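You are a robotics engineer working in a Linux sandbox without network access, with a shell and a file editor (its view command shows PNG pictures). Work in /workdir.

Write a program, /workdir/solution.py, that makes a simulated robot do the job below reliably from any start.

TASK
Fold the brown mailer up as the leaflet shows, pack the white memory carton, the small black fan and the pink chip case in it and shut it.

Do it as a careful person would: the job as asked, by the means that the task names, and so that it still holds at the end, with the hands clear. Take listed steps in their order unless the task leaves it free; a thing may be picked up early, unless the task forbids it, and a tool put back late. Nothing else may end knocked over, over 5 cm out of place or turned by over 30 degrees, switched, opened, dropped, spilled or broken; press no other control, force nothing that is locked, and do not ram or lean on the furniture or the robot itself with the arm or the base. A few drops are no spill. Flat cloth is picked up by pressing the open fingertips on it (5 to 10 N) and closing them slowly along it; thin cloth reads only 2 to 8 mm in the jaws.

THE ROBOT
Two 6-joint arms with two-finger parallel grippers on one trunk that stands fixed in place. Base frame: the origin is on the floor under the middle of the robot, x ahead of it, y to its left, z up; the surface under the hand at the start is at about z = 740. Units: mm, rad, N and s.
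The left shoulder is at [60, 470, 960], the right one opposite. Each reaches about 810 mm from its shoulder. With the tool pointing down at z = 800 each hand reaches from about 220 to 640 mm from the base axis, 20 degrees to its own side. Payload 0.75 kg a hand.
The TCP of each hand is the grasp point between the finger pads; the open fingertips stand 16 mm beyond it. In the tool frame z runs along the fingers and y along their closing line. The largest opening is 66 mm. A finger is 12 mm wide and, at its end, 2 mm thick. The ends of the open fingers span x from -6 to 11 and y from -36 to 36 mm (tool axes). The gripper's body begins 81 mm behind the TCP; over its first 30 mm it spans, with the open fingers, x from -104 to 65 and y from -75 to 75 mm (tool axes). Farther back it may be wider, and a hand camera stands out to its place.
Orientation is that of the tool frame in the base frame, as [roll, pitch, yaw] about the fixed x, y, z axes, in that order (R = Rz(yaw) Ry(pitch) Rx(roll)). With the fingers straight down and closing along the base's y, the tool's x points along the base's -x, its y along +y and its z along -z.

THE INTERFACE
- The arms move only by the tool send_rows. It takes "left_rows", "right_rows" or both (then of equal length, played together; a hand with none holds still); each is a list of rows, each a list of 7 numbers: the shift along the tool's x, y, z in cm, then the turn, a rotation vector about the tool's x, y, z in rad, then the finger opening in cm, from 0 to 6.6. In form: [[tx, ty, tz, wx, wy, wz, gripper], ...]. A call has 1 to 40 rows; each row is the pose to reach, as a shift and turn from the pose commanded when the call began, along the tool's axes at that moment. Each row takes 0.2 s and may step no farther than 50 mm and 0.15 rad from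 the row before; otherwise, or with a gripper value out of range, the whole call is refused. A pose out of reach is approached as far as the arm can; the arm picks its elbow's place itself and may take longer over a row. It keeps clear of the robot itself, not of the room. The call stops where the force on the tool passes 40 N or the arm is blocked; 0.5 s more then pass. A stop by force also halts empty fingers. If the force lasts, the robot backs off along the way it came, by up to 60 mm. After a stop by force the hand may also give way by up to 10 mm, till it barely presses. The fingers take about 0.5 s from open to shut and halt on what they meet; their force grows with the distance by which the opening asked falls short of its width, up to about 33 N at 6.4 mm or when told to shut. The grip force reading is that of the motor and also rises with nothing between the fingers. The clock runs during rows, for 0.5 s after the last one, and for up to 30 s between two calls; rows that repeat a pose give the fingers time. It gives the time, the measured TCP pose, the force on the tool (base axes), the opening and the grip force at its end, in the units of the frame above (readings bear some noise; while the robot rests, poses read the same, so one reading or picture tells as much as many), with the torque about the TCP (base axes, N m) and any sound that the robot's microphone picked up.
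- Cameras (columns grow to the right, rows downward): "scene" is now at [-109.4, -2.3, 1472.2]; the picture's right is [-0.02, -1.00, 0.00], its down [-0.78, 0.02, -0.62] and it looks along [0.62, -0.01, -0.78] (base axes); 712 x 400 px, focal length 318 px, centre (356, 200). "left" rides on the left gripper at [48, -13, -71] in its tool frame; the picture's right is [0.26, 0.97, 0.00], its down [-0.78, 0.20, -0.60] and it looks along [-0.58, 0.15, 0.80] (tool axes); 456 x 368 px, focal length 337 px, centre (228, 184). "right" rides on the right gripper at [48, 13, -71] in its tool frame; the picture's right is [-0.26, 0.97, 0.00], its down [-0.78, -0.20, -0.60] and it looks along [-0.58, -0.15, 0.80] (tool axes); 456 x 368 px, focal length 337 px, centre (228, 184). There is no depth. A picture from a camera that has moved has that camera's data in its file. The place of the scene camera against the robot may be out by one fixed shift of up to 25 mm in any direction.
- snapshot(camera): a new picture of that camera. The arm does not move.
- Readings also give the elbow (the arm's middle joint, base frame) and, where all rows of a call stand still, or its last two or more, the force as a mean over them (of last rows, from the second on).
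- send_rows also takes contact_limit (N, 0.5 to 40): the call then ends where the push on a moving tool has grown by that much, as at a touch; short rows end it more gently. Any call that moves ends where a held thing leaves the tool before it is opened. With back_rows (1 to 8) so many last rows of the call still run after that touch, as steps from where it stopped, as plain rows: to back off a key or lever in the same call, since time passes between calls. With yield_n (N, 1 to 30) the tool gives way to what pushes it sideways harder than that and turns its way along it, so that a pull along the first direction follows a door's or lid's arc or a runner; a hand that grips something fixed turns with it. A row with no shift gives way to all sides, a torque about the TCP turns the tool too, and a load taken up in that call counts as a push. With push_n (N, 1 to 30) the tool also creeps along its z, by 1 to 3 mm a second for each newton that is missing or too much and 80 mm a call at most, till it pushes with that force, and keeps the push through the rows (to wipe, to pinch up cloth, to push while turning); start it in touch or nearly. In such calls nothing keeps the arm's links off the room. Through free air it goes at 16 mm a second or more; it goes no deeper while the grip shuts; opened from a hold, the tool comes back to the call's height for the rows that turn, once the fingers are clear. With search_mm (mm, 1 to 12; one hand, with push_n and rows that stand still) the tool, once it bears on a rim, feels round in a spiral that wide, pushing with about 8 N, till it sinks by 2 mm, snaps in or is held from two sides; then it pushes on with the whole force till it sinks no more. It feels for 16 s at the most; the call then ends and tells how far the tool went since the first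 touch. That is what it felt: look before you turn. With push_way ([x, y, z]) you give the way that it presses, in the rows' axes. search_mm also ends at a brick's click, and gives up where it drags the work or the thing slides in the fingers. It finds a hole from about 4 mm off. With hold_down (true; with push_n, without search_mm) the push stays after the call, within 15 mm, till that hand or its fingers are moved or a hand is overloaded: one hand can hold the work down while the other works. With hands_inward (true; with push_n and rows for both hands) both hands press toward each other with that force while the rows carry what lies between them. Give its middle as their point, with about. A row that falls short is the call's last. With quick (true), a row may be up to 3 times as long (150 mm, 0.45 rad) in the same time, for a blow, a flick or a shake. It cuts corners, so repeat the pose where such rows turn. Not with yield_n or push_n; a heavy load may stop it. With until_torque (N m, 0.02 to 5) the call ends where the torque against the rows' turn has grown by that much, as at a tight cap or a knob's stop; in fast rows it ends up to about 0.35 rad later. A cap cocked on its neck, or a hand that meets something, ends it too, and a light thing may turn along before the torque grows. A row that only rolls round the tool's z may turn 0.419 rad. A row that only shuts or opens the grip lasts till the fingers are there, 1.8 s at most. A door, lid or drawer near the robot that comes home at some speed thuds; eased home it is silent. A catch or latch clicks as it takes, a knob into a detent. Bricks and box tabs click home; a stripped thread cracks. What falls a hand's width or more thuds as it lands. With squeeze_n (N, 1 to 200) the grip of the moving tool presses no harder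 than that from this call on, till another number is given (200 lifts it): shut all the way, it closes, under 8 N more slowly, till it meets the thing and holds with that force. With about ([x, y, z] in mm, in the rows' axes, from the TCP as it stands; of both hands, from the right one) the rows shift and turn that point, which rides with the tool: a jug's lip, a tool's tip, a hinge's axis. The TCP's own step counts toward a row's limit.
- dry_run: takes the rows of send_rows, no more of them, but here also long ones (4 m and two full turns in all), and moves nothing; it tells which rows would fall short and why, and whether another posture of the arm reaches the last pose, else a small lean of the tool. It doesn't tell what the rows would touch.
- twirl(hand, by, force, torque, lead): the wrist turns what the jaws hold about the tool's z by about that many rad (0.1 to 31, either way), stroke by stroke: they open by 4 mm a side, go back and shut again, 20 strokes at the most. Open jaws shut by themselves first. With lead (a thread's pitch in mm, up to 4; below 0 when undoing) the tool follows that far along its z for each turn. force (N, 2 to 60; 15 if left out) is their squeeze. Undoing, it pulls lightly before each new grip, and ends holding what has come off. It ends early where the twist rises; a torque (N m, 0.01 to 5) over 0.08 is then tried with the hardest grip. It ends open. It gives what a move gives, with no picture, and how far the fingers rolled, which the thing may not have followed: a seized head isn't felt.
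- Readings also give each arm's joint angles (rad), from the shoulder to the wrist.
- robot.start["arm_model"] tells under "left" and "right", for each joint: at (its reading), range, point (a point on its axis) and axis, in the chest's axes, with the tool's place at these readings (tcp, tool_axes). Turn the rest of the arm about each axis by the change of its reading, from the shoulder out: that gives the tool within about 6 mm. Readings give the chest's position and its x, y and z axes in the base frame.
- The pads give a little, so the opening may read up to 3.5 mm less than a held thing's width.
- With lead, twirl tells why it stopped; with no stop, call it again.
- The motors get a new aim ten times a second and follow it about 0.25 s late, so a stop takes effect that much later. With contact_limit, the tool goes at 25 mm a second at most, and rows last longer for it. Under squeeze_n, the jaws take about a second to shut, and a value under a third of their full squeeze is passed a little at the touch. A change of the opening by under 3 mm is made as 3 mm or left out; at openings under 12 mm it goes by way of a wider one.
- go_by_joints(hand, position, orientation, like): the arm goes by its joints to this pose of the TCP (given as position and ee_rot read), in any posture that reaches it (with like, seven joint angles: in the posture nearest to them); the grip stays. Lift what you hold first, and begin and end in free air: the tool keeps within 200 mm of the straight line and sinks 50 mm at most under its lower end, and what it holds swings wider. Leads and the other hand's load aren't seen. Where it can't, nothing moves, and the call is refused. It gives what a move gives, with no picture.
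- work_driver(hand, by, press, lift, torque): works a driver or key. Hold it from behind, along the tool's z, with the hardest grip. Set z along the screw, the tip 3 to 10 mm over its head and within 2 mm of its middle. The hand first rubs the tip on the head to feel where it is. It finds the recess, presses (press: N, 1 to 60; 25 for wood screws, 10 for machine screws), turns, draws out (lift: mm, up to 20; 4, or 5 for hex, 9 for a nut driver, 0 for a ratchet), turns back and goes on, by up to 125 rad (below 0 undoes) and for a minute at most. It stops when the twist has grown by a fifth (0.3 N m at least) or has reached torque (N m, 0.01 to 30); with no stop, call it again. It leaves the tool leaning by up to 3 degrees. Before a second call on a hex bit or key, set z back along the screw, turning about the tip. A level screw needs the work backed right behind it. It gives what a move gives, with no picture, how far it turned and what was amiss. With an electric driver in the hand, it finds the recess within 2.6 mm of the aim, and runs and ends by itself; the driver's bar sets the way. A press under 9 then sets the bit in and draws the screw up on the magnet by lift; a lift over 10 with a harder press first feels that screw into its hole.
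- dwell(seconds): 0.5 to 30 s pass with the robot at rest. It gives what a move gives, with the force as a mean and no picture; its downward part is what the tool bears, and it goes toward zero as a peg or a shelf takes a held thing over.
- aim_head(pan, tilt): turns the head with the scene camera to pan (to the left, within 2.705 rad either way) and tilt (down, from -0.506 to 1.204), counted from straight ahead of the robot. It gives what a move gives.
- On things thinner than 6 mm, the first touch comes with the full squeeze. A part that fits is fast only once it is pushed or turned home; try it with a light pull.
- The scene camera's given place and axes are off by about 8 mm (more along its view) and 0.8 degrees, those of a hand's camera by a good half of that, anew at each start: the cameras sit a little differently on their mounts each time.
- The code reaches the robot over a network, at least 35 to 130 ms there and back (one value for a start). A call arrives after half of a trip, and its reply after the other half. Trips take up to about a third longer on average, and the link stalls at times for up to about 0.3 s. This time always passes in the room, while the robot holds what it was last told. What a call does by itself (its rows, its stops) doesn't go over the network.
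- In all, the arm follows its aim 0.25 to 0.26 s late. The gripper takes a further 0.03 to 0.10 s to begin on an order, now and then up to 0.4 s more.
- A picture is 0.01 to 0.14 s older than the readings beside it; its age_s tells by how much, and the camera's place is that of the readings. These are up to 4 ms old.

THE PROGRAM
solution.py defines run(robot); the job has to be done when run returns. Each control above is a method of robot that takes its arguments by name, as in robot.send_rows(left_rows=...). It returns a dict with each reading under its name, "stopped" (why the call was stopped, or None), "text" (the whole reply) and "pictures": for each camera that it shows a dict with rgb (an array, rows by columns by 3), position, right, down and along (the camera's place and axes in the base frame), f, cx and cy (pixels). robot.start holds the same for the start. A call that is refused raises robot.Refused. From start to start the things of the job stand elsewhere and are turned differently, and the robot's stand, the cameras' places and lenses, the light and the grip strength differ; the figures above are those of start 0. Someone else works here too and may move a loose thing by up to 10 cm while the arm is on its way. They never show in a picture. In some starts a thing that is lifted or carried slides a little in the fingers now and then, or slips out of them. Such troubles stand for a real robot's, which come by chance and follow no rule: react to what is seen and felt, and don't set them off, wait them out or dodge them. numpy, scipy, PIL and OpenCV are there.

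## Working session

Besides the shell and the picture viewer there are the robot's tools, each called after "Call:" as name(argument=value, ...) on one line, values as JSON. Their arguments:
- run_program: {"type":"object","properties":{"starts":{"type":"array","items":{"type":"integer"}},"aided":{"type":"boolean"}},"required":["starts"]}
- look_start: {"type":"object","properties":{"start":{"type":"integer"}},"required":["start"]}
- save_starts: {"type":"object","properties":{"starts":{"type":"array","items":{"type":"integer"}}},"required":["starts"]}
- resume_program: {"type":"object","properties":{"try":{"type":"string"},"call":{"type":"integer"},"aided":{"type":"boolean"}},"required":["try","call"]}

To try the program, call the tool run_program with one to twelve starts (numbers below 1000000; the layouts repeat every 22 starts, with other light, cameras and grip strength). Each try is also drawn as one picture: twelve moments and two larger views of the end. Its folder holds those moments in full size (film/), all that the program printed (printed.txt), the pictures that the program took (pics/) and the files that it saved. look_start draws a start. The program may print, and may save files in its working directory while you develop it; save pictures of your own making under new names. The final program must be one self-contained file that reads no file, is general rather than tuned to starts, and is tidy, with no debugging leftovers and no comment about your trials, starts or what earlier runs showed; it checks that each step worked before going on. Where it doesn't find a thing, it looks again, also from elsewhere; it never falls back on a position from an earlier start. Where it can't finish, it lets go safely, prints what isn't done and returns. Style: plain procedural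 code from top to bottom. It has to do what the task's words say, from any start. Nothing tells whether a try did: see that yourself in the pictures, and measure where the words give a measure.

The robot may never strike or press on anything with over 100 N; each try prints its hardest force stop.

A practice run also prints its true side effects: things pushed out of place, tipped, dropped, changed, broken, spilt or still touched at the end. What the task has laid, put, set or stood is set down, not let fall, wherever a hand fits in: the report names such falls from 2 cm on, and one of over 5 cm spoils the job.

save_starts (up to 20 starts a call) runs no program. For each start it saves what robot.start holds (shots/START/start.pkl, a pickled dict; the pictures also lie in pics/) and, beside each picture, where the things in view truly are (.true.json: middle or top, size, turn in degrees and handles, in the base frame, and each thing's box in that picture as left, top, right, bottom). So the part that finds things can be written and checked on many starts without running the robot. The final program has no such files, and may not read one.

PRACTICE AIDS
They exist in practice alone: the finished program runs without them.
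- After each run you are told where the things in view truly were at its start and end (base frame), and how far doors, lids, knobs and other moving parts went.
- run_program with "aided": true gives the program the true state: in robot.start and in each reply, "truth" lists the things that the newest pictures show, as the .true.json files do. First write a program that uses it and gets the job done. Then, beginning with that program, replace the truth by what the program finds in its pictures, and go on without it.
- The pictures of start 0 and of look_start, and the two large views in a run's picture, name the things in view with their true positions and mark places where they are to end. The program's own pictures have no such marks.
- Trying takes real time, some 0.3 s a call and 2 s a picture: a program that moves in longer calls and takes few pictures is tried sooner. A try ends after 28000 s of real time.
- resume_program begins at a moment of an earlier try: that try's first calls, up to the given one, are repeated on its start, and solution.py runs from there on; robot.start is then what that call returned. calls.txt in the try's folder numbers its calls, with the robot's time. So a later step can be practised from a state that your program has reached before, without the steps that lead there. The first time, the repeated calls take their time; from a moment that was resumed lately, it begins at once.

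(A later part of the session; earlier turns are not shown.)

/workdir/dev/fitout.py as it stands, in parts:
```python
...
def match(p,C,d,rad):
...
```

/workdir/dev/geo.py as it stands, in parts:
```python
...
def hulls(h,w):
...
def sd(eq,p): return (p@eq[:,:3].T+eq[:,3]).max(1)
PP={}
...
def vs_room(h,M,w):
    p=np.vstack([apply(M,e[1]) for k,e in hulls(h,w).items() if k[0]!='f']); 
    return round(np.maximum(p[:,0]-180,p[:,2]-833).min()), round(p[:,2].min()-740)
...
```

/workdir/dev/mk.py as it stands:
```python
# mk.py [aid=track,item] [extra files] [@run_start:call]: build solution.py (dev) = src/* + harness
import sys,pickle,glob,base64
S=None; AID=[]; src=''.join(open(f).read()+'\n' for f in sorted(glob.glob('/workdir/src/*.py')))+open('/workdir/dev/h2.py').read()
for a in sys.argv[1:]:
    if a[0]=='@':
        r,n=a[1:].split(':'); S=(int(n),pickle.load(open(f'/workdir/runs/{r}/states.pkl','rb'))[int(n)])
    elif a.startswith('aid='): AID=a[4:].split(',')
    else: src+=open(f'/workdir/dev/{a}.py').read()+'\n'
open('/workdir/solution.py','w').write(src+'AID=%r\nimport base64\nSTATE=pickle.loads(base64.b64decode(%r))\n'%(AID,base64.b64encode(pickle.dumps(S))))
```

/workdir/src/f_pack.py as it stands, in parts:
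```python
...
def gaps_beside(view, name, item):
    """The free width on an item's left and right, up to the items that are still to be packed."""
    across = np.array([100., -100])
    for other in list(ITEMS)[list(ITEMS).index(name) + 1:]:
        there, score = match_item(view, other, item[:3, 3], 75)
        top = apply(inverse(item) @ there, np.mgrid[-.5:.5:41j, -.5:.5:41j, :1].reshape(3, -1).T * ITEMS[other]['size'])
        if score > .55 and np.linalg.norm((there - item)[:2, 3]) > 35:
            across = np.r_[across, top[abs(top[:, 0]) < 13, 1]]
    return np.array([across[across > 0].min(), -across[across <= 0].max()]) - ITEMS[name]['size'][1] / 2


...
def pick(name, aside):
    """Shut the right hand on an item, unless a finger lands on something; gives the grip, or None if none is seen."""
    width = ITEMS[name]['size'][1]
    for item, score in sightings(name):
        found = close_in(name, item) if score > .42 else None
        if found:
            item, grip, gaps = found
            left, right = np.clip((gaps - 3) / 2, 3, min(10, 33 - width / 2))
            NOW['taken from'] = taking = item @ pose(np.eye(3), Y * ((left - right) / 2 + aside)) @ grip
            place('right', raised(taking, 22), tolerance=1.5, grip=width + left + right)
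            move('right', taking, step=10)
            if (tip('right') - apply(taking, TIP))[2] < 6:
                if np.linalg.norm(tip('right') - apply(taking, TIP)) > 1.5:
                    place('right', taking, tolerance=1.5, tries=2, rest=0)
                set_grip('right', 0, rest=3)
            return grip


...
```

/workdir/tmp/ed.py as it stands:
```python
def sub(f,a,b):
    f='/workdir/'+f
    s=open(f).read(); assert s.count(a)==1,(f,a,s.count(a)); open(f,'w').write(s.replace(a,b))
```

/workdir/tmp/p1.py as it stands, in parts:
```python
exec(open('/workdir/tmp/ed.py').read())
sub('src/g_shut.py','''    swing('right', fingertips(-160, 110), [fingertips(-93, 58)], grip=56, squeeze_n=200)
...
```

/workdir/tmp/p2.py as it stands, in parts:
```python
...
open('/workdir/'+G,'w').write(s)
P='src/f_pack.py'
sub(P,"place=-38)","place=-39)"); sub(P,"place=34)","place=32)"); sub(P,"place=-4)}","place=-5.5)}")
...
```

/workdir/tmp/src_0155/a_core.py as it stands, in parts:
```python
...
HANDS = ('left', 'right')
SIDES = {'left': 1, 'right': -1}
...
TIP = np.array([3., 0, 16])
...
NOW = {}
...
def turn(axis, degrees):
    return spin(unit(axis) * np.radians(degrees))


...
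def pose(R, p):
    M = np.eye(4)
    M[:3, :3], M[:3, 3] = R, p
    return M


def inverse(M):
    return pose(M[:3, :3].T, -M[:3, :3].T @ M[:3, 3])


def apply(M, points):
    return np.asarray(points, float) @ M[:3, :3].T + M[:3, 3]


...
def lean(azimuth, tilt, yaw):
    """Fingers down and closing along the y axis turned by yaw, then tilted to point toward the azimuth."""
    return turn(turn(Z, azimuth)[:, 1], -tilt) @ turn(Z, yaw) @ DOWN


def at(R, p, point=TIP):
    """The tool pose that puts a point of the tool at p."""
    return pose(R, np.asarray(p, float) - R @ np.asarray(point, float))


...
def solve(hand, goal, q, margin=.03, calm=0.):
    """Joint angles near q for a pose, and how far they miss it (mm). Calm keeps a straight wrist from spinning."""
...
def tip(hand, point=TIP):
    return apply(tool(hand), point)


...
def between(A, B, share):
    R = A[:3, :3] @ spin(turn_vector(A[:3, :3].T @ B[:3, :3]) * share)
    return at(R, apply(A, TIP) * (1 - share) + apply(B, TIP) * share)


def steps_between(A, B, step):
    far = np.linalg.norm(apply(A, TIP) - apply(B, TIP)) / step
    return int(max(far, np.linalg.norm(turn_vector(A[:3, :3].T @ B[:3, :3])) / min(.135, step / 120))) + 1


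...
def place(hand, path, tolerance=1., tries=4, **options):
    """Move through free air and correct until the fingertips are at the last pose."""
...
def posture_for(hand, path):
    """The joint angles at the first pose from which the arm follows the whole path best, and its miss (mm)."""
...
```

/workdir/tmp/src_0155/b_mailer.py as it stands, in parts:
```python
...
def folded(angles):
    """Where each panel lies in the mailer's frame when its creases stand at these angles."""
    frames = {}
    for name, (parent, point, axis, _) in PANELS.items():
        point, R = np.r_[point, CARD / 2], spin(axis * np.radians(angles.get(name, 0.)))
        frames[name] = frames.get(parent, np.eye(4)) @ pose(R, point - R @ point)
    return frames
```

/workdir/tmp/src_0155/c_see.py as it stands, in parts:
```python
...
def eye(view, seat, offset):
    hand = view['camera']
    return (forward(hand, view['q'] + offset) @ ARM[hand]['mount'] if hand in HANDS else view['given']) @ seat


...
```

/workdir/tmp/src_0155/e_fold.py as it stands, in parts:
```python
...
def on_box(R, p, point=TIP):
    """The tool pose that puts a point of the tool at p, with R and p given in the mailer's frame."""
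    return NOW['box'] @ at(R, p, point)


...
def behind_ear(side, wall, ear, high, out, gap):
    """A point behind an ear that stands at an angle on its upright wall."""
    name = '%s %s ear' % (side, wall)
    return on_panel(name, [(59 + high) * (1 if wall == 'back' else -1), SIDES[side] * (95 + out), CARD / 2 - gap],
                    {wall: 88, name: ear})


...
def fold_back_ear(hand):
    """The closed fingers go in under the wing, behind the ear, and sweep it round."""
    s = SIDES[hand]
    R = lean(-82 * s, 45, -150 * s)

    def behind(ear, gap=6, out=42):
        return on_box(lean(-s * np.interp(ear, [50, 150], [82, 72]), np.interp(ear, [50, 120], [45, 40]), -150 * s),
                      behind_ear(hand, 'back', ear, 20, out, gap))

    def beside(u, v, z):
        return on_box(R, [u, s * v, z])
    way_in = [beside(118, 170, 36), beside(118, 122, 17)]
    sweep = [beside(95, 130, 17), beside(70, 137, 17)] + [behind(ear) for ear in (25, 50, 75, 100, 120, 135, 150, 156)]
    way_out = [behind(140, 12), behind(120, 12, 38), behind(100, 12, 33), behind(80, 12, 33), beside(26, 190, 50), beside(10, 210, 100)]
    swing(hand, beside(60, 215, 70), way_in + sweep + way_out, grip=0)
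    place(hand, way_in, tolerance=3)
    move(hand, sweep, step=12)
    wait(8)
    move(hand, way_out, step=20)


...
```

```bash
cd /workdir && python3 - <<'EOF'
exec(open('/workdir/tmp/ed.py').read())
sub('src/f_pack.py','''                if np.linalg.norm(tip('right') - apply(taking, TIP)) > 1.5:
                    place('right', taking, tolerance=1.5, tries=2, rest=0)
''','''                place('right', taking, tolerance=1.5, tries=2, rest=0)
''')
sub('src/f_pack.py',"if score > .55 and","if score > .52 and")
EOF
cat > cnt <<'EOF'
#!/bin/bash
# cnt RUN: how often each step ran
for d in $(ls -d /workdir/runs/${1}*); do echo -n "${d##*_} "; awk '
/LOOK/ { split($4,a,":"); n[a[1]]++; if ($0 ~ /False/) f++ }
/ hold_wall:12/ {h++} / stand_lid_up:13/ {s++} / pinch_standing_lid:4/ {p++} /roll_side:11/ {r++} /fold_back_ear:17/ {be++} /fold_front_ear:8/ {fe++} /press_lid:6/ {pl++} /steer_lid:14/ {st++} /take_tuck:[0-9]+e/ {tt++} /take_wall:4/ {tw++} /take_front:[0-9]+e/ {tf++}
END { printf "drag%d crack%d stand%d pinch%d crease%d raise%d over%d front%d fe%d be%d flap%d roll%d wall%d tuck%d wing%d hold%d ftuck%d steer%d press%d false%d\n", n["drag"],n["crack_lid"],s,p,n["crease_front"]/2,n["raise_back"]/2,n["overfold_back"],tf,fe,be,n["raise_flap"],r,tw,tt,n["fold_wing"],h,n["fold_tuck"],st,pl,f }' $d/out.txt; done
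EOF
chmod +x cnt; ./cnt 082; ./cnt 079
```

```text
start22 drag2 crack1 stand1 pinch0 crease1 raise1 over1 front1 fe2 be2 flap2 roll2 wall0 tuck0 wing0 hold0 ftuck0 steer0 press0 false0
start24 drag3 crack1 stand1 pinch0 crease1 raise1 over1 front1 fe2 be4 flap2 roll2 wall1 tuck2 wing2 hold1 ftuck1 steer1 press0 false4
start25 drag3 crack1 stand1 pinch0 crease1 raise1 over1 front1 fe2 be3 flap2 roll2 wall1 tuck2 wing2 hold1 ftuck1 steer1 press0 false2
start26 drag4 crack1 stand1 pinch0 crease1 raise1 over1 front1 fe2 be2 flap2 roll2 wall1 tuck2 wing2 hold1 ftuck1 steer1 press0 false0
start27 drag3 crack1 stand1 pinch0 crease1 raise1 over1 front1 fe2 be2 flap2 roll2 wall1 tuck2 wing2 hold1 ftuck1 steer1 press0 false0
start30 drag3 crack1 stand1 pinch0 crease1 raise1 over1 front1 fe2 be2 flap2 roll2 wall1 tuck2 wing2 hold1 ftuck1 steer1 press0 false0
start32 drag3 crack1 stand1 pinch0 crease1 raise1 over1 front1 fe2 be2 flap2 roll2 wall1 tuck2 wing2 hold1 ftuck1 steer1 press0 false0
start33 drag2 crack1 stand1 pinch0 crease1 raise1 over1 front1 fe2 be2 flap2 roll2 wall1 tuck2 wing2 hold1 ftuck1 steer1 press0 false0
start37 drag2 crack1 stand1 pinch0 crease1 raise1 over1 front1 fe2 be2 flap2 roll2 wall1 tuck2 wing2 hold1 ftuck1 steer1 press0 false0
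start53 drag3 crack1 stand1 pinch0 crease1 raise1 over1 front1 fe2 be2 flap2 roll2 wall1 tuck2 wing2 hold1 ftuck1 steer1 press0 false0
start58 drag2 crack1 stand1 pinch0 crease1 raise1 over1 front1 fe2 be2 flap2 roll2 wall1 tuck2 wing2 hold1 ftuck1 steer1 press0 false0
start60 drag3 crack1 stand1 pinch0 crease1 raise1 over1 front1 fe2 be2 flap2 roll2 wall1 tuck2 wing2 hold1 ftuck1 steer1 press0 false0
start23 drag5 crack1 stand1 pinch0 crease1 raise1 over1 front1 fe2 be2 flap2 roll2 wall1 tuck2 wing2 hold1 ftuck1 steer1 press0 false0
start28 drag5 crack1 stand1 pinch0 crease1 raise1 over1 front1 fe2 be2 flap2 roll2 wall1 tuck2 wing2 hold1 ftuck1 steer1 press0 false2
start29 drag2 crack1 stand1 pinch0 crease1 raise1 over1 front1 fe2 be2 flap2 roll2 wall1 tuck2 wing2 hold1 ftuck1 steer1 press0 false0
start31 drag2 crack1 stand1 pinch0 crease1 raise1 over1 front1 fe2 be2 flap2 roll2 wall1 tuck2 wing2 hold1 ftuck1 steer1 press0 false0
start34 drag2 crack1 stand1 pinch0 crease1 raise1 over1 front1 fe2 be2 flap2 roll3 wall1 tuck2 wing2 hold5 ftuck1 steer5 press0 false0
start35 drag3 crack1 stand1 pinch0 crease1 raise1 over1 front1 fe2 be2 flap2 roll2 wall1 tuck2 wing2 hold1 ftuck1 steer1 press0 false0
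start36 drag3 crack1 stand1 pinch0 crease1 raise1 over1 front1 fe2 be2 flap2 roll2 wall1 tuck2 wing2 hold1 ftuck3 steer0 press0 false3
start37 drag1 crack1 stand1 pinch0 crease1 raise5 over0 front0 fe0 be0 flap0 roll0 wall0 tuck0 wing0 hold0 ftuck0 steer0 press0 false0
start38 drag4 crack1 stand1 pinch0 crease1 raise1 over1 front1 fe2 be2 flap2 roll2 wall1 tuck2 wing2 hold1 ftuck1 steer1 press0 false0
start39 drag3 crack1 stand1 pinch0 crease1 raise1 over1 front1 fe2 be2 flap2 roll2 wall1 tuck2 wing2 hold1 ftuck1 steer1 press0 false0
start40 drag3 crack1 stand1 pinch0 crease1 raise1 over1 front1 fe2 be2 flap2 roll3 wall1 tuck2 wing2 hold1 ftuck1 steer1 press0 false0
start41 drag2 crack1 stand1 pinch0 crease1 raise1 over1 front1 fe2 be3 flap2 roll2 wall1 tuck2 wing2 hold5 ftuck1 steer5 press0 false0
```

```bash
cd /workdir && for r in 082_start24 079_start41 082_start60; do echo == $r; grep -E "fold_back_ear|LOOK.*(fold_ears|fold_sides:2)" runs/$r/out.txt | cut -c1-175 | head -24; done; echo; for s in 22 26 27 30 32 33 37 53 58; do grep -E "fold_back_ear:16 r" runs/082_start$s/out.txt | cut -c1-120 | head -1; done; sed -n '/^199 /,/^215 /p' runs/082_start25/out.txt | cut -c1-170
```

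```text
== 082_start24
185 LOOK 11 fold_sides:2 t392 (407,140,-20) was box1,11,1,t0 fw=90 | err   True 1s
191 fold_back_ear:14 r 61,-214,73 g0.0/26 F3,7,-5  box1,-2,-1,t0
192 fold_back_ear:15e1.7 r 118,-121,18 g0.0/26 F-3,-7,5  box2,-3,-1,t0
193 fold_back_ear:16 r 56,-67,24 g0.0/26 F0,-32,10 bw=140 Rb=-10 Lw=-8 lid=-56 Rw=56 box7,12,3,t0
194 fold_back_ear:17w r 57,-66,23 g0.0/25 F3,-26,8 Rb=-12 Rw=52 box8,13,3,t0
195 fold_back_ear:18 r 10,-209,102 g0.0/25 F4,6,-4 bw=96 Rb=-5 Rw=27 box-4,-8,-6,t0
198 LOOK 12 fold_ears:6 t440 (407,140,-20) was box-4,-9,-6,t0 Rf=1 Rb=-43 | err box-4,-9,-6,t0 Rf-96 bw-7 Rb-38 Rw-28 False 3s
201 LOOK 13 fold_ears:6 t444 (407,140,-20) was box-4,-9,-6,t0 Rf=1 Rb=-43 | err box-4,-9,-6,t0 Rf-96 bw-7 Rb-38 Rw-28 False 2s
204 LOOK 14 fold_ears:6 t449 (402,133,-26) was box-4,-9,-6,t0 fw=89 bw=97 lid=-19 tk=-2 Lf=-3 Lb=-47 Lw=-2 Lo=-3 Lt=3 Li=4 Rf=93 Rb=21 Rw=30 Ro=0 Rt=2 Ri=-1 | err  Rb+27 True 
205 fold_back_ear:14 r 60,-215,71 g0.0/26 F-0,3,3  
206 fold_back_ear:15e0.5 r 118,-122,17 g0.0/25 F-1,-7,5  
207 fold_back_ear:16 r 30,-59,21 g0.0/26 F-4,-11,3 fw=85 Rf=114 bw=90 Rb=109 Rw=94 box14,11,10,t0
208 fold_back_ear:17w r 30,-57,23 g0.0/26 F-4,-6,2 bw=85 Rb=111 Rw=52 box13,12,10,t0
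209 fold_back_ear:18 r 10,-209,103 g0.0/25 F2,7,-4 Rf=97 bw=88 lid=-11 box13,10,9,t0
212 LOOK 15 fold_ears:6 t481 (417,137,-17) was box12,10,9,t0 Rf=98 Rb=62 | err  bw+5 lid-8 Rw-21 True 2s
213 fold_back_ear:14 r 59,-214,71 g0.0/25 F1,2,2  
214 fold_back_ear:15e2.0 r 117,-121,19 g0.0/25 F-5,-6,5  
215 fold_back_ear:16 r 34,-57,25 g0.0/25 F-7,-9,7 bw=82 Rb=152 lid=-17 Rw=110 
216 fold_back_ear:17w r 36,-56,24 g0.0/25 F-3,-5,4 Rb=155 
217 fold_back_ear:18 r 10,-209,102 g0.0/24 F3,7,-4 Rb=92 Rw=65 
220 LOOK 16 fold_ears:6 t510 (418,137,-18) was  Rf=96 Rb=93 | err  Rw-34 True 2s
271 fold_back_ear:14 l 61,215,70 g0.0/26 F-5,-1,2  
272 fold_back_ear:15e0.9 l 119,122,17 g0.0/26 F-8,2,4  box-1,2,0,t0
273 fold_back_ear:16 l 36,59,21 g0.0/25 F-7,4,3 Lb=160 box-2,2,0,t0
== 079_start41
160 LOOK 10 fold_sides:2 t364 (406,137,-23) was box-1,8,0,t0 fw=89 | err box-2,0,1,t0  True 1s
166 fold_back_ear:14 r 61,-214,72 g0.0/26 F2,8,-5  box-1,5,3,t0
167 fold_back_ear:15e1.3 r 117,-121,18 g0.0/26 F-2,-7,5  box-1,5,3,t0
168 fold_back_ear:16 r 35,-58,23 g0.0/26 F-1,-12,4 bw=86 Rb=141 box-2,6,3,t0
169 fold_back_ear:17w r 37,-58,23 g0.0/25 F-1,-6,3  box-2,6,3,t0
170 fold_back_ear:18 r 9,-209,100 g0.0/26 F1,8,-6  box-2,6,3,t0
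173 LOOK 11 fold_ears:6 t412 (409,143,-20) was box-2,6,3,t0 Rf=93 Rb=81 | err box-2,-1,0,t0 Rf-4 True 3s
174 fold_back_ear:14 r 61,-215,71 g0.0/26 F-0,2,2  box-2,-1,0,t0
175 fold_back_ear:15e1.8 r 117,-121,19 g0.0/26 F-3,-7,5  box-2,-1,0,t0
176 fold_back_ear:16 r 35,-59,23 g0.0/26 F-3,-12,4 Rb=154 box-2,-1,0,t0
177 fold_back_ear:17w r 37,-58,23 g0.0/26 F-1,-7,3  box-2,-1,0,t0
178 fold_back_ear:18 r 10,-209,102 g0.0/26 F2,8,-5 Rb=93 box-2,-1,0,t0
181 LOOK 12 fold_ears:6 t441 (408,143,-20) was box-2,-1,0,t0 Rf=95 Rb=91 | err   True 1s
226 fold_back_ear:14 l 61,215,71 g0.0/23 F-7,-1,3  box-2,0,0,t0
227 fold_back_ear:15e1.9 l 119,121,19 g0.0/23 F-6,2,4  box-2,0,0,t0
228 fold_back_ear:16 l 38,59,23 g0.0/23 F-5,4,3 Lb=160 box-2,0,0,t0
229 fold_back_ear:17w l 39,58,23 g0.0/23 F-3,3,3  box-2,0,0,t0
230 fold_back_ear:18 l 10,211,99 g0.0/23 F6,-1,-5  box-2,0,0,t0
234 LOOK 16 fold_ears:6 t584 (368,104,-5) was box-2,0,0,t0 Lf=96 Lb=96 | err box-2,0,0,t0  True 3s
== 082_start60
184 LOOK 11 fold_sides:2 t392 (406,183,-27) was box0,1,-2,t1 fw=86 | err box-1,-5,-1,t1 Lb-8 True 1s
190 fold_back_ear:14 r 60,-213,72 g0.0/25 F2,9,-5  
191 fold_back_ear:15e2.8 r 119,-121,19 g0.0/26 F-2,-10,2  
192 fold_back_ear:16 r 34,-59,23 g0.0/25 F-1,-14,4 Rb=143 lid=-16 box0,2,2,t1
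193 fold_back_ear:17w r 36,-59,22 g0.0/25 F-1,-7,3  box1,2,3,t1
194 fold_back_ear:18 r 10,-208,101 g0.0/25 F1,8,-5 Rb=85 box1,2,3,t1
197 LOOK 12 fold_ears:6 t438 (408,186,-23) was box1,2,3,t1 Rf=96 Rb=82 | err  Lb-8 True 3s
242 fold_back_ear:14 l 60,215,70 g0.0/26 F-7,-0,2  box-2,3,-1,t0
243 fold_back_ear:15e1.2 l 117,122,17 g0.0/26 F-6,2,3  box-2,3,-1,t0
244 fold_back_ear:16 l 38,60,22 g0.0/26 F-4,5,4 Lb=163 box-2,3,-1,t0
245 fold_back_ear:17w l 39,59,21 g0.0/26 F-2,3,3  box-1,3,-1,t0
246 fold_back_ear:18 l 9,212,100 g0.0/25 F3,-0,-5  box-1,3,-1,t0
250 LOOK 16 fold_ears:6 t583 (366,101,-5) was box-1,4,-1,t0 Lf=92 Lb=95 | err box-1,2,0,t0  True 3s

179 fold_back_ear:16 r 36,-58,23 g0.0/19 F-2,-14,4 Rb=155 box-5,2,2,t0
206 fold_back_ear:16 r 36,-59,23 g0.0/21 F-2,-11,3 bw=90 Rb=152 box1,0,2,t0
200 fold_back_ear:16 r 36,-59,23 g0.0/18 F-2,-10,3 bw=86 Rb=154 box-3,-1,1,t0
191 fold_back_ear:16 r 36,-58,23 g0.0/25 F-1,-11,4 Rb=153 
201 fold_back_ear:16 r 36,-58,24 g0.0/18 F-1,-9,3 Rb=155 lid=-13 box-2,-2,1,t0
180 fold_back_ear:16 r 37,-57,23 g0.0/26 F-3,-11,3 Rb=156 box3,-2,0,t0
176 fold_back_ear:16 r 36,-59,24 g0.0/20 F-2,-9,3 Rb=152 box2,-2,0,t0
199 fold_back_ear:16 r 36,-59,23 g0.0/25 F-1,-17,3 Rb=155 box2,-2,1,t0
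179 fold_back_ear:16 r 35,-60,23 g0.0/21 F-3,-12,3 Rb=151 box-1,-2,1,t0
```

```bash
cd /workdir; ls dev tmp/*.py | tr '\n' ' '; sed -n 1,55p dev/fake.py | cut -c1-220
```

```text
tmp/c.py tmp/cal.py tmp/ed.py tmp/edges.py tmp/fr.py tmp/fr2.py tmp/fr3.py tmp/fr4.py tmp/fr5.py tmp/g1.py tmp/g10.py tmp/g2.py tmp/g3.py tmp/g4.py tmp/g5.py tmp/g6.py tmp/g7.py tmp/g8.py tmp/g9.py tmp/k.py tmp/lay.py tmp/p.py tmp/p1.py tmp/p2.py tmp/q.py tmp/q1.py tmp/q2.py tmp/t.py tmp/t1.py tmp/t2.py tmp/t3.py tmp/t4.py tmp/t5.py tmp/t6.py tmp/t7.py tmp/tf.py tmp/top.py tmp/v.py tmp/v2.py tmp/v3.py tmp/v4.py tmp/v5.py tmp/v6.py tmp/v7.py  dev: cal.py cal2.py dbg.py e1.py e10.py e11.py e12.py e13.py e14.py e15.py e16.py e17.py e18.py e19.py e2.py e20.py e21.py e22.py e23.py e24.py e25.py e26.py e27.py e28.py e29.py e3.py e4.py e5.py e6.py e7.py e8.py e9.py env.py fake.py fakeall.sh fitlead.py fitout.py geo.py h2.py ident.py ident2.py lib0.py lib1.py looks.py mk.py mont.py p1.py p2.py p3.py r_shut.py rect.py s0.py show.py stop1.py tt.py vis0.py # offline: play the choreography on a perfect robot; report reach, clearance
import sys,glob,json,time
exec(open('/workdir/dev/geo.py').read())
_track=track
for f in sorted(glob.glob('/workdir/src/[c-g]_*.py')): exec(open(f).read())
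FULL='-f' in sys.argv
def caller():
    f=sys._getframe(2); n=[]
    while f and f.f_code.co_name!='<module>':
        if f.f_code.co_name not in('travel','move','place','lift','leave','send'): n.append(f.f_code.co_name)
        f=f.f_back
    return n
def lead(*a): return np.zeros(6)
SEEN={}
def note(k,v,txt):
    if k not in SEEN or v<SEEN[k][0]: SEEN[k]=(v,txt)
def send(commands,**o):
    c=caller(); where='<'.join(c[:3]); n=max(map(len,commands.values())); NOW['t']+=.2*n+.6
    for h,P in commands.items():
        arm=ARM[h]; q=arm['q']; g='left' if h=='right' else 'right'; lo,hi=arm['range'].T
        for i,M in enumerate(P):
            q0=q; q,m=solve(h,M,q)
            if np.abs(q-q0).max()>.35: note((where,h,'jump'),-np.abs(q-q0).max(),'%.2f q5 %.2f'%(np.abs(q-q0).max(),q[4]))
            mg=np.minimum(q-lo,hi-q)
            if c[0]!='swing' and abs(q[4])<.17: note((where,h,'wrist'),abs(q[4]),round(abs(q[4]),2))
            if mg.min()<.035: note((where,h,'limit'),mg.min(),'q%d'%(mg.argmin()+1))
            if i%2 and i<len(P)-1: continue
            w=round(arm['grip']/10)*10; r,z=vs_room(h,M,w)
            if r<15: note((where,h,'plate'),r,r)
            if z<30: note((where,h,'table'),z,z)
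            if np.linalg.norm(M[:3,3]-tool(g)[:3,3])<330 and FULL:
                a,b=(M,w),(tool(g),round(ARM[g]['grip']/10)*10); hh=vs_hand(*a,*b) if h=='left' else vs_hand(*b,*a)
                if hh[0]<18: note((where,h,'hand'),hh[0],hh)
            if FULL and (c[0]=='swing' or 'let_go' in c[0] or c[0] in('pack','pick','lift_clear','make_room','take_wall')) and M[2,3]<1100:
                for d,k,p in vs_box(h,inverse(NOW['box'])@M,w,NOW['angles'],15 if c[0]=='swing' else 4): note((where,h,p),d,(d,k))
        if np.abs(q-arm['aim']).max()>.1 and len(P)>3: note((where,h,'branch'),-1,(q-arm['aim']).round(2))
        arm.update(q=arm['aim'].copy(),command=P[-1],width=arm['grip'])
    return True
def travel(paths,step=25.,push=None,rest=1,_t=travel,**o):
    r=_t(paths,step,push,rest,**o)
    for h,P in paths.items():
        q=ARM[h]['aim']
        for M in P[-1:]:
            m=np.linalg.norm(apply(M,TIP)-apply(aimed(h),TIP))
            if m>2: note(('<'.join(caller()[:3]),h,'miss'),-m,round(m))
    return r
def anchor(h): pass
def roll_side(h,_r=roll_side): _r(h); NOW['clicks']=2
def wait(s): NOW['t']+=s
def holds(h,*a): return ARM[h]['grip']==0
def set_grip(h,w,_s=set_grip,**k):
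    r=_s(h,w,**k); ARM[h]['width']=max(w,17); return r
def unload(h): pass
RND=np.random.default_rng(int(time.time()))
def in_place(): return True
```

```bash
cd /workdir && cat dev/geo.py | cut -c1-240 | head -50
```

```text
# offline clearance / reach tool
import sys,pickle,itertools
exec(open('/workdir/src/a_core.py').read()); exec(open('/workdir/src/b_mailer.py').read())
from scipy.spatial import ConvexHull
np.set_printoptions(precision=1,suppress=True,linewidth=200)
connect(None,pickle.load(open('/workdir/shots/6/start.pkl','rb')))
def boxv(x,y,z): return list(itertools.product(x,y,z))
def parts(h,w):
    s=-1 if h=='left' else 1; P={}
    for n,k in (('f+',1),('f-',-1)):
        P[n]=[(x,k*(w/2+y),z) for xs,ys,z in (((-2,8),(0,2.5),16),((-27,24),(3,24),-46)) for x in xs for y in ys]
        P['c'+n]=boxv((-25,20),(k*(w/2+3),k*(w/2+25)),(-46,-81))
    P['body']=boxv((-34,24),(-75,75),(-78,-115)); P['motor']=boxv((-30,25),(-27,27),(-115,-215))
    P['cube']=boxv((20,63),(13*s-12,13*s+12),(-60,-86)); P['hous']=boxv((-104,-30),(-28,28),(-82,-138))
    return {k:np.array(v,float) for k,v in P.items()}
_c={}
def hulls(h,w):
    if (h,w) not in _c:
        r={}
        for k,v in parts(h,w).items():
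            H=ConvexHull(v); pts=[]
            for t in H.simplices:
                a,b,c=v[t]; n=int(max(np.linalg.norm(a-b),np.linalg.norm(a-c),np.linalg.norm(b-c))/7)+1
                pts+=[a+(b-a)*i/n+(c-a)*j/n for i in range(n+1) for j in range(n+1-i)]
            r[k]=(H.equations,np.unique(np.round(pts,0),axis=0),v,H.simplices)
        _c[h,w]=r
    return _c[h,w]
def sd(eq,p): return (p@eq[:,:3].T+eq[:,3]).max(1)
PP={}
for n,(_,_,_,o) in PANELS.items():
    o=np.array(o,np.float32); g=[(u,v) for u in np.arange(o[:,0].min(),o[:,0].max(),4) for v in np.arange(o[:,1].min(),o[:,1].max(),4) if cv2.pointPolygonTest(o,(float(u),float(v)),False)>0]
    for a,b in zip(o,np.roll(o,-1,0)): g+=[a+(b-a)*t for t in np.linspace(0,1,int(np.linalg.norm(b-a)/2)+2)]
    PP[n]=np.c_[np.array(g),np.full(len(g),1.3)]
def vs_box(h,M,w,A,lim=12):
    F=folded(A); I=inverse(M); out=[]
    for n in PP:
        p=apply(I@F[n],PP[n]); d,k=min((sd(e[0],p).min()-1.3,k) for k,e in hulls(h,w).items())
        if d<lim: out.append((round(d),k,n))
    return sorted(out)
def vs_hand(Ml,wl,Mr,wr):
    T=inverse(Ml)@Mr
    return min((round(sd(a[0],apply(T,b[1])).min()),ka,kb) for ka,a in hulls('left',wl).items() for kb,b in hulls('right',wr).items())
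def vs_room(h,M,w):
    p=np.vstack([apply(M,e[1]) for k,e in hulls(h,w).items() if k[0]!='f']); 
    return round(np.maximum(p[:,0]-180,p[:,2]-833).min()), round(p[:,2].min()-740)
def ik(h,M,q=None):
    best=None
    az=np.arctan2(M[1,3]-470*SIDES[h],M[0,3]-60)
    seeds=[q] if q is not None else [ARM[h]['q']+[0,.4,0,a,0,b] for a in (0,) for b in (0,1.2,-1.2)]
    for s in seeds:
```

```bash
cd /workdir && cat > tmp/be.py <<'EOF'
exec(open('/workdir/dev/geo.py').read())
exec(open('/workdir/src/e_fold.py').read())
NOW['box']=np.eye(4)
def path(hand,R,beside_pts,behind):
    s=SIDES[hand]
    return [at(R,[u,s*v,z]) for u,v,z in beside_pts]
def clear(hand,P,ears,bw=94,lid=-15):
    out=[]
    for (A,B),(e0,e1) in zip(zip(P,P[1:]),zip(ears,ears[1:])):
        r=[]
        for t in (.25,.5,.75,1):
            M=between(A,B,t); ang={'back':bw,'lid':lid,hand+' back ear':e0+(e1-e0)*t,'front':88,hand+' front ear':95}
            F=folded(ang); I=inverse(M); p=apply(I@F[hand+' wing'],PP[hand+' wing'])
            r.append(min((round(sd(e[0],p).min()-1.3),k) for k,e in hulls(hand,0).items()))
        out.append('%d%s'%min(r))
    return out
if __name__=='__main__':
  for hand in HANDS:
    s=SIDES[hand]; R=lean(-82*s,45,-150*s)
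    def behind(ear,gap=6,out=42): return on_box(lean(-s*np.interp(ear,[50,150],[82,72]),np.interp(ear,[50,120],[45,40]),-150*s),behind_ear(hand,'back',ear,20,out,gap))
    def beside(u,v,z): return on_box(R,[u,s*v,z])
    P=[beside(60,215,70),beside(118,170,36),beside(118,122,17),beside(95,130,17),beside(70,137,17)]+[behind(e) for e in (25,50,75,100,120,135,150,156)]
    E=[-44,-44,-44,-44,0,25,50,75,100,120,135,150,156]
    for bw,lid in ((94,-15),(97,-18),(90,-15)): print(hand,bw,clear(hand,P,E,bw,lid))
EOF
OMP_NUM_THREADS=1 python3 tmp/be.py; for r in 082_start24 082_start25 082_start26 082_start32; do n=$(grep "fold_back_ear:15e" runs/$r/out.txt | head -1 | cut -d' ' -f1); grep -E "LOOK.*overfold" runs/$r/out.txt | cut -c1-130; grep -E "fold_back_ear:1[45]|CAL" runs/$r/out.txt | head -3 | cut -c1-200; done
```

```text
left 94 ['37hous', '5hous', '7hous', '-1body', '4body', '7body', '1body', '4body', '8body', '6body', '5body', '2f+']
left 97 ['36hous', '3hous', '6hous', '1body', '3body', '6body', '-1body', '3body', '6body', '3body', '2body', '0body']
left 90 ['34cf+', '7hous', '4body', '-1body', '7body', '9body', '5body', '11body', '13body', '13body', '10f+', '7f+']
right 94 ['37hous', '5hous', '7hous', '-1body', '4body', '7body', '1body', '5body', '7body', '6body', '5body', '2f-']
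right 97 ['36hous', '3hous', '6hous', '1body', '3body', '6body', '-1body', '3body', '6body', '3body', '2body', '0body']
right 90 ['34cf-', '7hous', '4body', '-1body', '7body', '9body', '5body', '12body', '13body', '13body', '10f-', '7f-']
159 LOOK 9 overfold_back:12 t344 (353,158,-7) was box-6,-2,-1,t0 bw=94 lid=-16 Lb=-44 Rb=-43 | err   True 6s
34 CAL t 86.0 [385.8 178. ] 16.1 G (array([2.8, 1. ]), np.float64(0.1)) [ 0.5  0.2 -0.2 -1.5 -0.5  0.1] [ 0.6  0.2  0.2 -0.8 -2.6 -0.2]
191 fold_back_ear:14 r 61,-214,73 g0.0/26 F3,7,-5  box1,-2,-1,t0
192 fold_back_ear:15e1.7 r 118,-121,18 g0.0/26 F-3,-7,5  box2,-3,-1,t0
155 LOOK 9 overfold_back:12 t333 (350,145,-7) was box-5,-9,1,t0 bw=94 lid=-17 Lb=-46 Rb=-44 | err   True 5s
34 CAL t 82.7 [407.1 189.1] 0.2 G (array([ 0.1, -3.9]), np.float64(0.2)) [-1.7 -0.2  0.2  5.6 -0.5  2.3] [ 0.8  0.3 -0.2 -3.2  0.8 -0.4]
187 fold_back_ear:14 r 62,-214,73 g0.0/24 F3,7,-5  box1,-3,0,t0
188 fold_back_ear:15e1.5 r 118,-122,18 g0.0/24 F-3,-6,4  box1,-3,0,t0
156 LOOK 9 overfold_back:12 t349 (347,147,-6) was box-6,-8,1,t0 bw=95 lid=-21 Lb=-47 Rb=-45 | err  Rw+5 True 5s
34 CAL t 86.8 [405.9 149.6] 20.1 G (array([ 0.9, -0.4]), np.float64(0.1)) [ 0.2  0.3 -0.4 -0.2 -0.   4.5] [ 0.8  0.3 -0.5 -2.3 -0.1  1.5]
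204 fold_back_ear:14 r 61,-214,71 g0.0/21 F1,7,-6  box2,-1,2,t0
205 fold_back_ear:15e1.6 r 119,-122,18 g0.0/21 F-1,-8,5  box2,-1,2,t0
143 LOOK 8 overfold_back:12 t318 (352,151,-7) was box-4,-7,0,t0 bw=95 lid=-18 Lb=-44 Rb=-43 | err   True 7s
34 CAL t 89.2 [280.1 107.3] -18.1 G (array([8.1, 0.3]), np.float64(-0.1)) [ 1.3  0.2  0.2 -4.  -2.9  2.8] [-1.  -0.3  0.1  3.  -2.3 -4.6]
199 fold_back_ear:14 r 61,-215,71 g0.0/19 F2,7,-4  box-2,-2,1,t0
200 fold_back_ear:15e1.4 r 118,-121,17 g0.0/19 F-1,-6,4  box-2,-2,1,t0
```

```bash
cd /workdir && cat > tmp/be2.py <<'EOF'
__name__='x'; exec(open('/workdir/tmp/be.py').read())
hand='right'; s=-1
def mk(az,t0,yaw,z,vs,out=42,t1=40,az1=72,yaw1=None,high=20):
    yaw1=yaw if yaw1 is None else yaw1
    R=lean(-az*s,t0,-yaw*s)
    def behind(ear,gap=6): return on_box(lean(-s*np.interp(ear,[50,150],[az,az1]),np.interp(ear,[50,120],[t0,t1]),-s*np.interp(ear,[50,120],[yaw,yaw1])),behind_ear(hand,'back',ear,high,np.interp(ear,[25,75],[out,42]),gap))
    def beside(u,v,z): return on_box(R,[u,s*v,z])
    return [beside(118,170,36),beside(118,122,z),beside(95,vs[0],z),beside(70,vs[1],z)]+[behind(e) for e in (25,50,75,100,120,135,150,156)]
E=[-44,-44,-44,0,25,50,75,100,120,135,150,156]
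def table(P): return min(vs_room(hand,pose(np.eye(3),740*Z)@M,0)[1] for M in P)
def show(*a,**k):
    P=mk(*a,**k); r=[clear(hand,P,E,bw,lid) for bw,lid in ((94,-16),(97,-20),(91,-13))]
    print(a,k,'table',table(P),*[min(c,key=lambda x:int(re.match(r'-?\d+',x)[0])) for c in zip(*r)])
show(82,45,150,17,(130,137))
show(82,45,150,17,(131,142),out=46)
show(82,49,150,17,(130,137))
show(82,45,150,13,(130,137),high=16)
show(82,45,140,17,(130,137))
show(82,45,160,17,(130,137))
show(90,45,150,17,(130,137))
show(74,45,150,17,(130,137))
EOF
OMP_NUM_THREADS=1 python3 tmp/be2.py
```

```text
(82, 45, 150, 17, (130, 137)) {} table 29 4hous 7hous -1body 4body 6body 1body 4body 7body 6body 3f- 0f-
(82, 45, 150, 17, (131, 142)) {'out': 46} table 29 4hous 7hous 0body 7body 8body 1body 4body 7body 6body 3f- 0f-
(82, 49, 150, 17, (130, 137)) {} table 20 9hous 10body 4body 10body 12body 4body 5body 7body 6body 3f- 0f-
(82, 45, 150, 13, (130, 137)) {'high': 16} table 25 4hous 7hous 0body 4body 6body 0body 4body 6body 5body 2f- -1f-
(82, 45, 140, 17, (130, 137)) {} table 31 -2hous 2hous 3body 1body 6body 0body -3body 1body -1body -5body -7body
(82, 45, 160, 17, (130, 137)) {} table 29 9hous -3body -3body 6body 5body 4body 13body 15cf- 11cube 3cube 0cube
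(90, 45, 150, 17, (130, 137)) {} table 30 3hous 6hous 1body 1body 3body -3body -2body 4body 4body 3f- 0f-
(74, 45, 150, 17, (130, 137)) {} table 28 4hous -3body -4body 6body 10body 6body 10body 10body 7body 3f- 0f-
```

```bash
cd /workdir && sed -i '/^show(/d' tmp/be2.py && cat >> tmp/be2.py <<'EOF'
show(82,48,150,18,(131,141),out=45,t1=42)
show(82,49,148,18,(131,141),out=45,t1=42,yaw1=153)
show(80,49,147,18,(131,141),out=45,t1=42,yaw1=154)
show(82,50,147,19,(131,141),out=45,t1=43,yaw1=154)
show(85,49,150,18,(131,141),out=45,t1=43,yaw1=154)
show(78,49,145,18,(131,141),out=45,t1=43,yaw1=154)
EOF
OMP_NUM_THREADS=1 python3 tmp/be2.py
```

```text
(82, 48, 150, 18, (131, 141)) {'out': 45, 't1': 42} table 23 8hous 9body 4body 11body 11body 4body 5body 8body 5body 3f- 0f-
(82, 49, 148, 18, (131, 141)) {'out': 45, 't1': 42, 'yaw1': 153} table 22 8hous 11hous 5body 12body 13body 4body 5body 10body 9body 4f- 1f-
(80, 49, 147, 18, (131, 141)) {'out': 45, 't1': 42, 'yaw1': 154} table 21 7hous 10body 5body 12body 14body 5body 7body 11body 10body 4f- 1f-
(82, 50, 147, 19, (131, 141)) {'out': 45, 't1': 43, 'yaw1': 154} table 21 9hous 12hous 7body 13body 14body 4body 6body 11body 10body 4f- 1f-
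(85, 49, 150, 18, (131, 141)) {'out': 45, 't1': 43, 'yaw1': 154} table 22 9hous 12hous 7body 11body 12body 2body 4body 10body 9body 4f- 1f-
(78, 49, 145, 18, (131, 141)) {'out': 45, 't1': 43, 'yaw1': 154} table 21 7hous 10hous 5body 13body 15body 6body 7body 12body 10f- 4f- 1f-
```

```bash
cd /workdir && sed -i '/^show(/d' tmp/be2.py && cat >> tmp/be2.py <<'EOF'
show(81,49,150,18,(131,140),out=42,t1=40)
show(82,50,149,19,(131,140),out=42,t1=41)
show(81,50,150,19,(131,140),out=42,t1=41)
EOF
OMP_NUM_THREADS=1 python3 tmp/be2.py; python3 - <<'EOF'
exec(open('/workdir/tmp/ed.py').read())
sub('src/e_fold.py',"R = lean(-82 * s, 45, -150 * s)","R = lean(-82 * s, 50, -150 * s)")
sub('src/e_fold.py',"np.interp(ear, [50, 120], [45, 40])","np.interp(ear, [50, 120], [50, 41])")
sub('src/e_fold.py',"way_in = [beside(118, 170, 36), beside(118, 122, 17)]","way_in = [beside(118, 170, 36), beside(118, 122, 19)]")
sub('src/e_fold.py',"[beside(95, 130, 17), beside(70, 137, 17)]","[beside(95, 131, 19), beside(70, 140, 19)]")
EOF
sed -n 56,80p dev/fake.py | cut -c1-250; bash dev/fakeall.sh -f 2>&1 | grep -E "GIVEUP|back_ear|Error|pick|close_in|steer"
```

```text
(81, 49, 150, 18, (131, 140)) {'out': 42, 't1': 40} table 21 9hous 9body 5body 11body 12body 5body 6body 7body 6body 3f- 0f-
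(82, 50, 149, 19, (131, 140)) {'out': 42, 't1': 41} table 20 10hous 11body 7body 12body 13body 3body 5body 7body 4body 3body 0f-
(81, 50, 150, 19, (131, 140)) {'out': 42, 't1': 41} table 20 11hous 9body 5body 13body 13body 5body 5body 8body 5body 3f- 0f-
def do_job(): survey(); fold_walls(); fold_sides(); pack_all(); fold_wings(); shut()
def track(v,e,d): NOW['angles'].update(e); _t2(v,d); return True
def _t2(v,d):
    if '-r' in sys.argv and NOW.pop('shifted',0): NOW['box']=NOW['box']@pose(turn(Z,RND.choice([-3,3])),[*RND.choice([-6,6],2),0])
def spot(*a,_s=spot,**k): NOW['shifted']=1; return _s(*a,**k)
def drag(goal,*a,_d=drag): POSES.append((*goal[:2,3].round().astype(int).tolist(),round(heading(goal)))); _d(goal,*a)
def raise_back(_r=raise_back): _r(); NOW['box']=NOW['box']@pose(np.eye(3),[-24,0,0])
_pic=picture
def picture(c): return None
def near_edge(v,_n=near_edge):
    e=_n(_pic('scene')); POSES.append(int(e)); return e
def chart_obstacles(v,_c=chart_obstacles): pass
def calibrate(): stand_back()
def match_item(v,name,near,reach,*a):
    t=[t for t in TH if name in t['name']][0]; return pose(turn(Z,t['yaw']),[*t['centre'][:2],748]),1
def carry(h,*a,_c=carry,**k): _c(h,*a,**k); POSES.append((*NOW['box'][:2,3].round().astype(int).tolist(),round(heading(NOW['box']))))
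def choose_grip(name,item,_c=choose_grip):
    t,g=_c(name,item); M=item@pose(turn(Z,t),np.zeros(3)); m=posture_for('right',[raised(M@g,80),M@g])[1]+posture_for('right',way_into_box(name,g))[1]; POSES.append((name[0],round(np.degrees(np.arccos(-g[2,2]))),round(m))); return t,g
class R0:
    def snapshot(s,camera): return S
for n in [int(a) for a in sys.argv[1:] if a[0]!='-']:
    S=pickle.load(open(f'/workdir/shots/{n}/start.pkl','rb')); NOW.clear(); connect(R0(),S); SEEN.clear(); POSES=[]
    TH=json.load(open(sorted(glob.glob(f'/workdir/shots/{n}/pics/*scene*.true.json'))[0]))['things']
    m=[t for t in TH if t['name']=='brown mailer'][0]; NOW['box']=BOX(*m['centre'][:2],wrapped(m['yaw']+90)); NOW['t']=0; NOW['reply']=dict(text='click',left_force=[0,0,10])
    chart_obstacles.__defaults__[0](_pic('scene'))
fold_back_ear<fold_ears<fold_sides left table 20:  20 20 20 20 20 20 20
fold_back_ear<fold_ears<fold_sides right jump 3:  0.46 0.53 0.38
fold_back_ear<fold_ears<fold_sides right limit 1:  q6
fold_back_ear<fold_ears<fold_sides right table 20:  19 20 20 20 20 20 20
fold_back_ear<fold_ears<fold_sides right wrist 20:  0.0 0.0 0.0 0.0 0.0 0.0 0.0
pick<pack<pack_all right plate 1:  9
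set_grip<set_grip<pick right plate 1:  9
```

```bash
cd /workdir && grep -h "LOOK.*fold_sides:2" runs/082_*/out.txt runs/079_*/out.txt | awk '{print $6}' | tr '\n' ' '; cat >> tmp/be2.py <<'EOF'

def kin(*a,**k):
    P=mk(*a,**k); res=[]
    for b in ((407,140,-20),(405,135,-23),(406,183,-27),(404,165,-22),(400,150,-25),(415,137,-17),(398,128,-20)):
        B=pose(turn(Z,b[2]),[b[0],b[1],740]); R=P[0][:3,:3]
        W=[B@M for M in [at(R,[60,-215,70])]+P]
        q,m=posture_for('right',W); jump=0; miss=0; tot=0
        for A,C in zip(W,W[1:]):
            n=steps_between(A,C,12)
            for i in range(n):
                q0=q; q,e=solve('right',between(A,C,(i+1)/n),q,calm=6); jump=max(jump,abs(q-q0).max()); miss=max(miss,e); tot+=abs(q-q0)[3]
        res.append('%.2f/%.1f/%.1f'%(jump,miss,tot))
    print('    ',*res)
for a,k in (((82,45,150,17,(130,137)),{}),((82,50,150,19,(131,140)),dict(t1=41)),((82,47.5,149,18,(131,141)),{}),((78,48,146,18,(131,141)),dict(yaw1=150)),((86,48,150,18,(131,141)),{}),((86,46,147,17,(131,142)),dict(yaw1=152))):
    show(*a,**k); kin(*a,**k)
EOF
sed -i '/^show(/d' tmp/be2.py; OMP_NUM_THREADS=1 python3 tmp/be2.py
```

```text
(410,167,-22) (407,140,-20) (409,142,-20) (408,136,-22) (410,143,-22) (408,139,-22) (408,134,-22) (405,140,-20) (406,139,-21) (408,203,-24) (412,142,-22) (406,183,-27) (411,138,-21) (405,139,-21) (411,149,-23) (409,201,-23) (402,76,-20) (409,138,-22) (412,140,-22) (408,179,-26) (410,140,-21) (407,137,-22) (406,137,-23) (82, 45, 150, 17, (130, 137)) {} table 29 4hous 7hous -1body 4body 6body 1body 4body 7body 6body 3f- 0f-
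     0.20/2.9/1.8 0.09/1.2/1.4 0.09/2.2/1.2 0.22/2.8/2.0 0.09/2.2/1.6 0.07/7.7/1.3 0.10/1.6/1.5
(82, 50, 150, 19, (131, 140)) {'t1': 41} table 20 10hous 11body 6body 13body 13body 4body 5body 8body 5body 3f- 0f-
     0.07/0.6/1.2 0.14/2.4/1.6 0.44/8.4/2.8 0.09/1.6/1.5 0.47/5.8/2.4 0.24/4.1/1.8 0.08/0.6/1.1
(82, 47.5, 149, 18, (131, 141)) {} table 25 7hous 10hous 3body 10body 10body 3body 4body 7body 4body 3body 0f-
     0.12/1.5/1.5 0.09/1.6/1.5 0.54/6.4/2.5 0.10/1.2/1.5 0.26/4.1/2.1 0.37/5.4/2.1 0.08/0.7/1.3
(78, 48, 146, 18, (131, 141)) {'yaw1': 150} table 23 6hous 8body 4body 11body 12body 5body 6body 8body 6body 3f- 0f-
     0.10/0.9/1.4 0.23/3.8/2.0 0.37/6.2/0.9 0.14/2.7/1.7 0.37/6.6/2.7 0.23/3.1/1.9 0.08/1.4/1.4
(86, 48, 150, 18, (131, 141)) {} table 24 8hous 11hous 6body 9body 9body 0body 2body 6body 5body 3f- 0f-
     0.19/3.1/1.6 0.08/0.6/1.2 0.11/2.2/1.7 0.14/1.7/1.6 0.10/1.8/1.5 0.09/7.7/1.4 0.11/2.0/1.3
(86, 46, 147, 17, (131, 142)) {'yaw1': 152} table 28 3hous 6hous 5body 6body 6body -1body 1body 7body 7body 4f- 1f-
     0.26/4.2/1.8 0.11/1.3/1.4 0.15/1.5/1.6 0.26/3.2/1.9 0.10/1.1/1.4 0.41/5.7/2.4 0.16/2.7/1.5
```

```bash
cd /workdir && cat > tmp/be3.py <<'EOF'
exec(open('/workdir/tmp/be2.py').read().split('for a,k in')[0])
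def q5(*a,**k):
    P=mk(*a,**k)
    for b in ((407,140,-20),(408,136,-23),(406,183,-27),(408,203,-24),(402,76,-20)):
        B=pose(turn(Z,b[2]),[b[0],b[1],740]); R=P[0][:3,:3]
        W=[B@M for M in [at(R,[60,-215,70])]+P]
        q,m=posture_for('right',W); r=[]
        for A,C in zip(W,W[1:]):
            n=steps_between(A,C,12); mn=9; ms=0
            for i in range(n):
                q,e=solve('right',between(A,C,(i+1)/n),q,calm=6); mn=min(mn,abs(q[4])); ms=max(ms,e)
            r.append('%.0f%s'%(np.degrees(mn),'!'*int(ms/1.5)))
        print('    ',b,*r)
for a,k in (((82,45,150,17,(130,137)),{}),((82,50,150,19,(131,140)),dict(t1=41)),((86,48,150,18,(131,141)),{}),((88,49,152,18,(131,141)),dict(az1=84,t1=46,yaw1=158))):
    show(*a,**k); q5(*a,**k)
EOF
OMP_NUM_THREADS=1 python3 tmp/be3.py
```

```text
(82, 45, 150, 17, (130, 137)) {} table 29 4hous 7hous -1body 4body 6body 1body 4body 7body 6body 3f- 0f-
     (407, 140, -20) 14 13 12 11 9 8 2 0! 5! 11! 14 15
     (408, 136, -23) 13 10 9 9 8 6 0 3 8 13 15 15
     (406, 183, -27) 6! 2! 2! 1 0! 2! 6! 12 17 23 25 25
     (408, 203, -24) 5! 5!! 4! 2 0 0 3!! 8!!! 18! 25 28 29
     (402, 76, -20) 21 18 17 17 17 15 10 4 1 2 4 4
(82, 50, 150, 19, (131, 140)) {'t1': 41} table 20 10hous 11body 6body 13body 13body 4body 5body 8body 5body 3f- 0f-
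     (407, 140, -20) 20 16 16 16 16 15 7 2 5 11 13 13
     (408, 136, -23) 19 15 15 16 16 15 7 2! 6! 12 13 14
     (406, 183, -27) 13 8 8 10 11 10 7!! 6!!!! 10!!!! 14!!!! 15!!!!! 15!!!!!
     (408, 203, -24) 11 7 6 6! 6! 5! 1! 9! 17 24 26 27
     (402, 76, -20) 27 23 23 24 24 23 16 7 1 1 3 3
(86, 48, 150, 18, (131, 141)) {} table 24 8hous 11hous 6body 9body 9body 0body 2body 6body 5body 3f- 0f-
     (407, 140, -20) 20 18 17 17 15 14 6 0! 3!! 11! 14 15
     (408, 136, -23) 19 16 15 15 14 13 5 1 6 12 15 15
     (406, 183, -27) 12 8 8 8 6 5 1! 9 16 23 25 25
     (408, 203, -24) 11 10 8 7 5 3 0! 7! 17 25 28 29
     (402, 76, -20) 26 23 23 23 23 21 14 6 0 2 4 4
(88, 49, 152, 18, (131, 141)) {'az1': 84, 't1': 46, 'yaw1': 158} table 22 10hous 13hous 7body 10body 9body 0body 0body 4body 2body -4body -6body
     (407, 140, -20) 23 20 19 19 18 16 13 9 7! 6! 6! 7!
     (408, 136, -23) 21 18 18 18 17 15 11 7 4 3! 3! 3!
     (406, 183, -27) 15 11 10 10 9 8 3 0 4 8 9 9
     (408, 203, -24) 14 12 10 9 8 6 2 1! 2!! 7!! 11!! 13!
     (402, 76, -20) 29 25 25 26 25 24 20 16 13 12 11 11
```

```bash
cd /workdir && python3 - <<'EOF'
exec(open('/workdir/tmp/ed.py').read())
sub('src/e_fold.py',"R = lean(-82 * s, 50, -150 * s)","R = lean(-86 * s, 48, -150 * s)")
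sub('src/e_fold.py',"np.interp(ear, [50, 150], [82, 72]), np.interp(ear, [50, 120], [50, 41])","np.interp(ear, [25, 150], [86, 72]), np.interp(ear, [50, 120], [48, 40])")
sub('src/e_fold.py',"beside(118, 122, 19)]","beside(118, 122, 18)]")
sub('src/e_fold.py',"[beside(95, 131, 19), beside(70, 140, 19)]","[beside(95, 131, 18), beside(70, 140, 18)]")
EOF
bash dev/fakeall.sh 2>&1 | grep -E "GIVEUP|back_ear|Error|pick|close_in|steer"
```

```text
fold_back_ear<fold_ears<fold_sides left table 20:  24 24 24 24 24 24 24
fold_back_ear<fold_ears<fold_sides right limit 1:  q4
fold_back_ear<fold_ears<fold_sides right table 20:  22 23 23 23 23 23 23
fold_back_ear<fold_ears<fold_sides right wrist 20:  0.02 0.02 0.02 0.02 0.02 0.02 0.02
pick<pack<pack_all right plate 1:  9
set_grip<set_grip<pick right plate 1:  9
```

```bash
cd /workdir && python3 dev/mk.py && cp -r src tmp/src_0255
```

```text
(no output)
```

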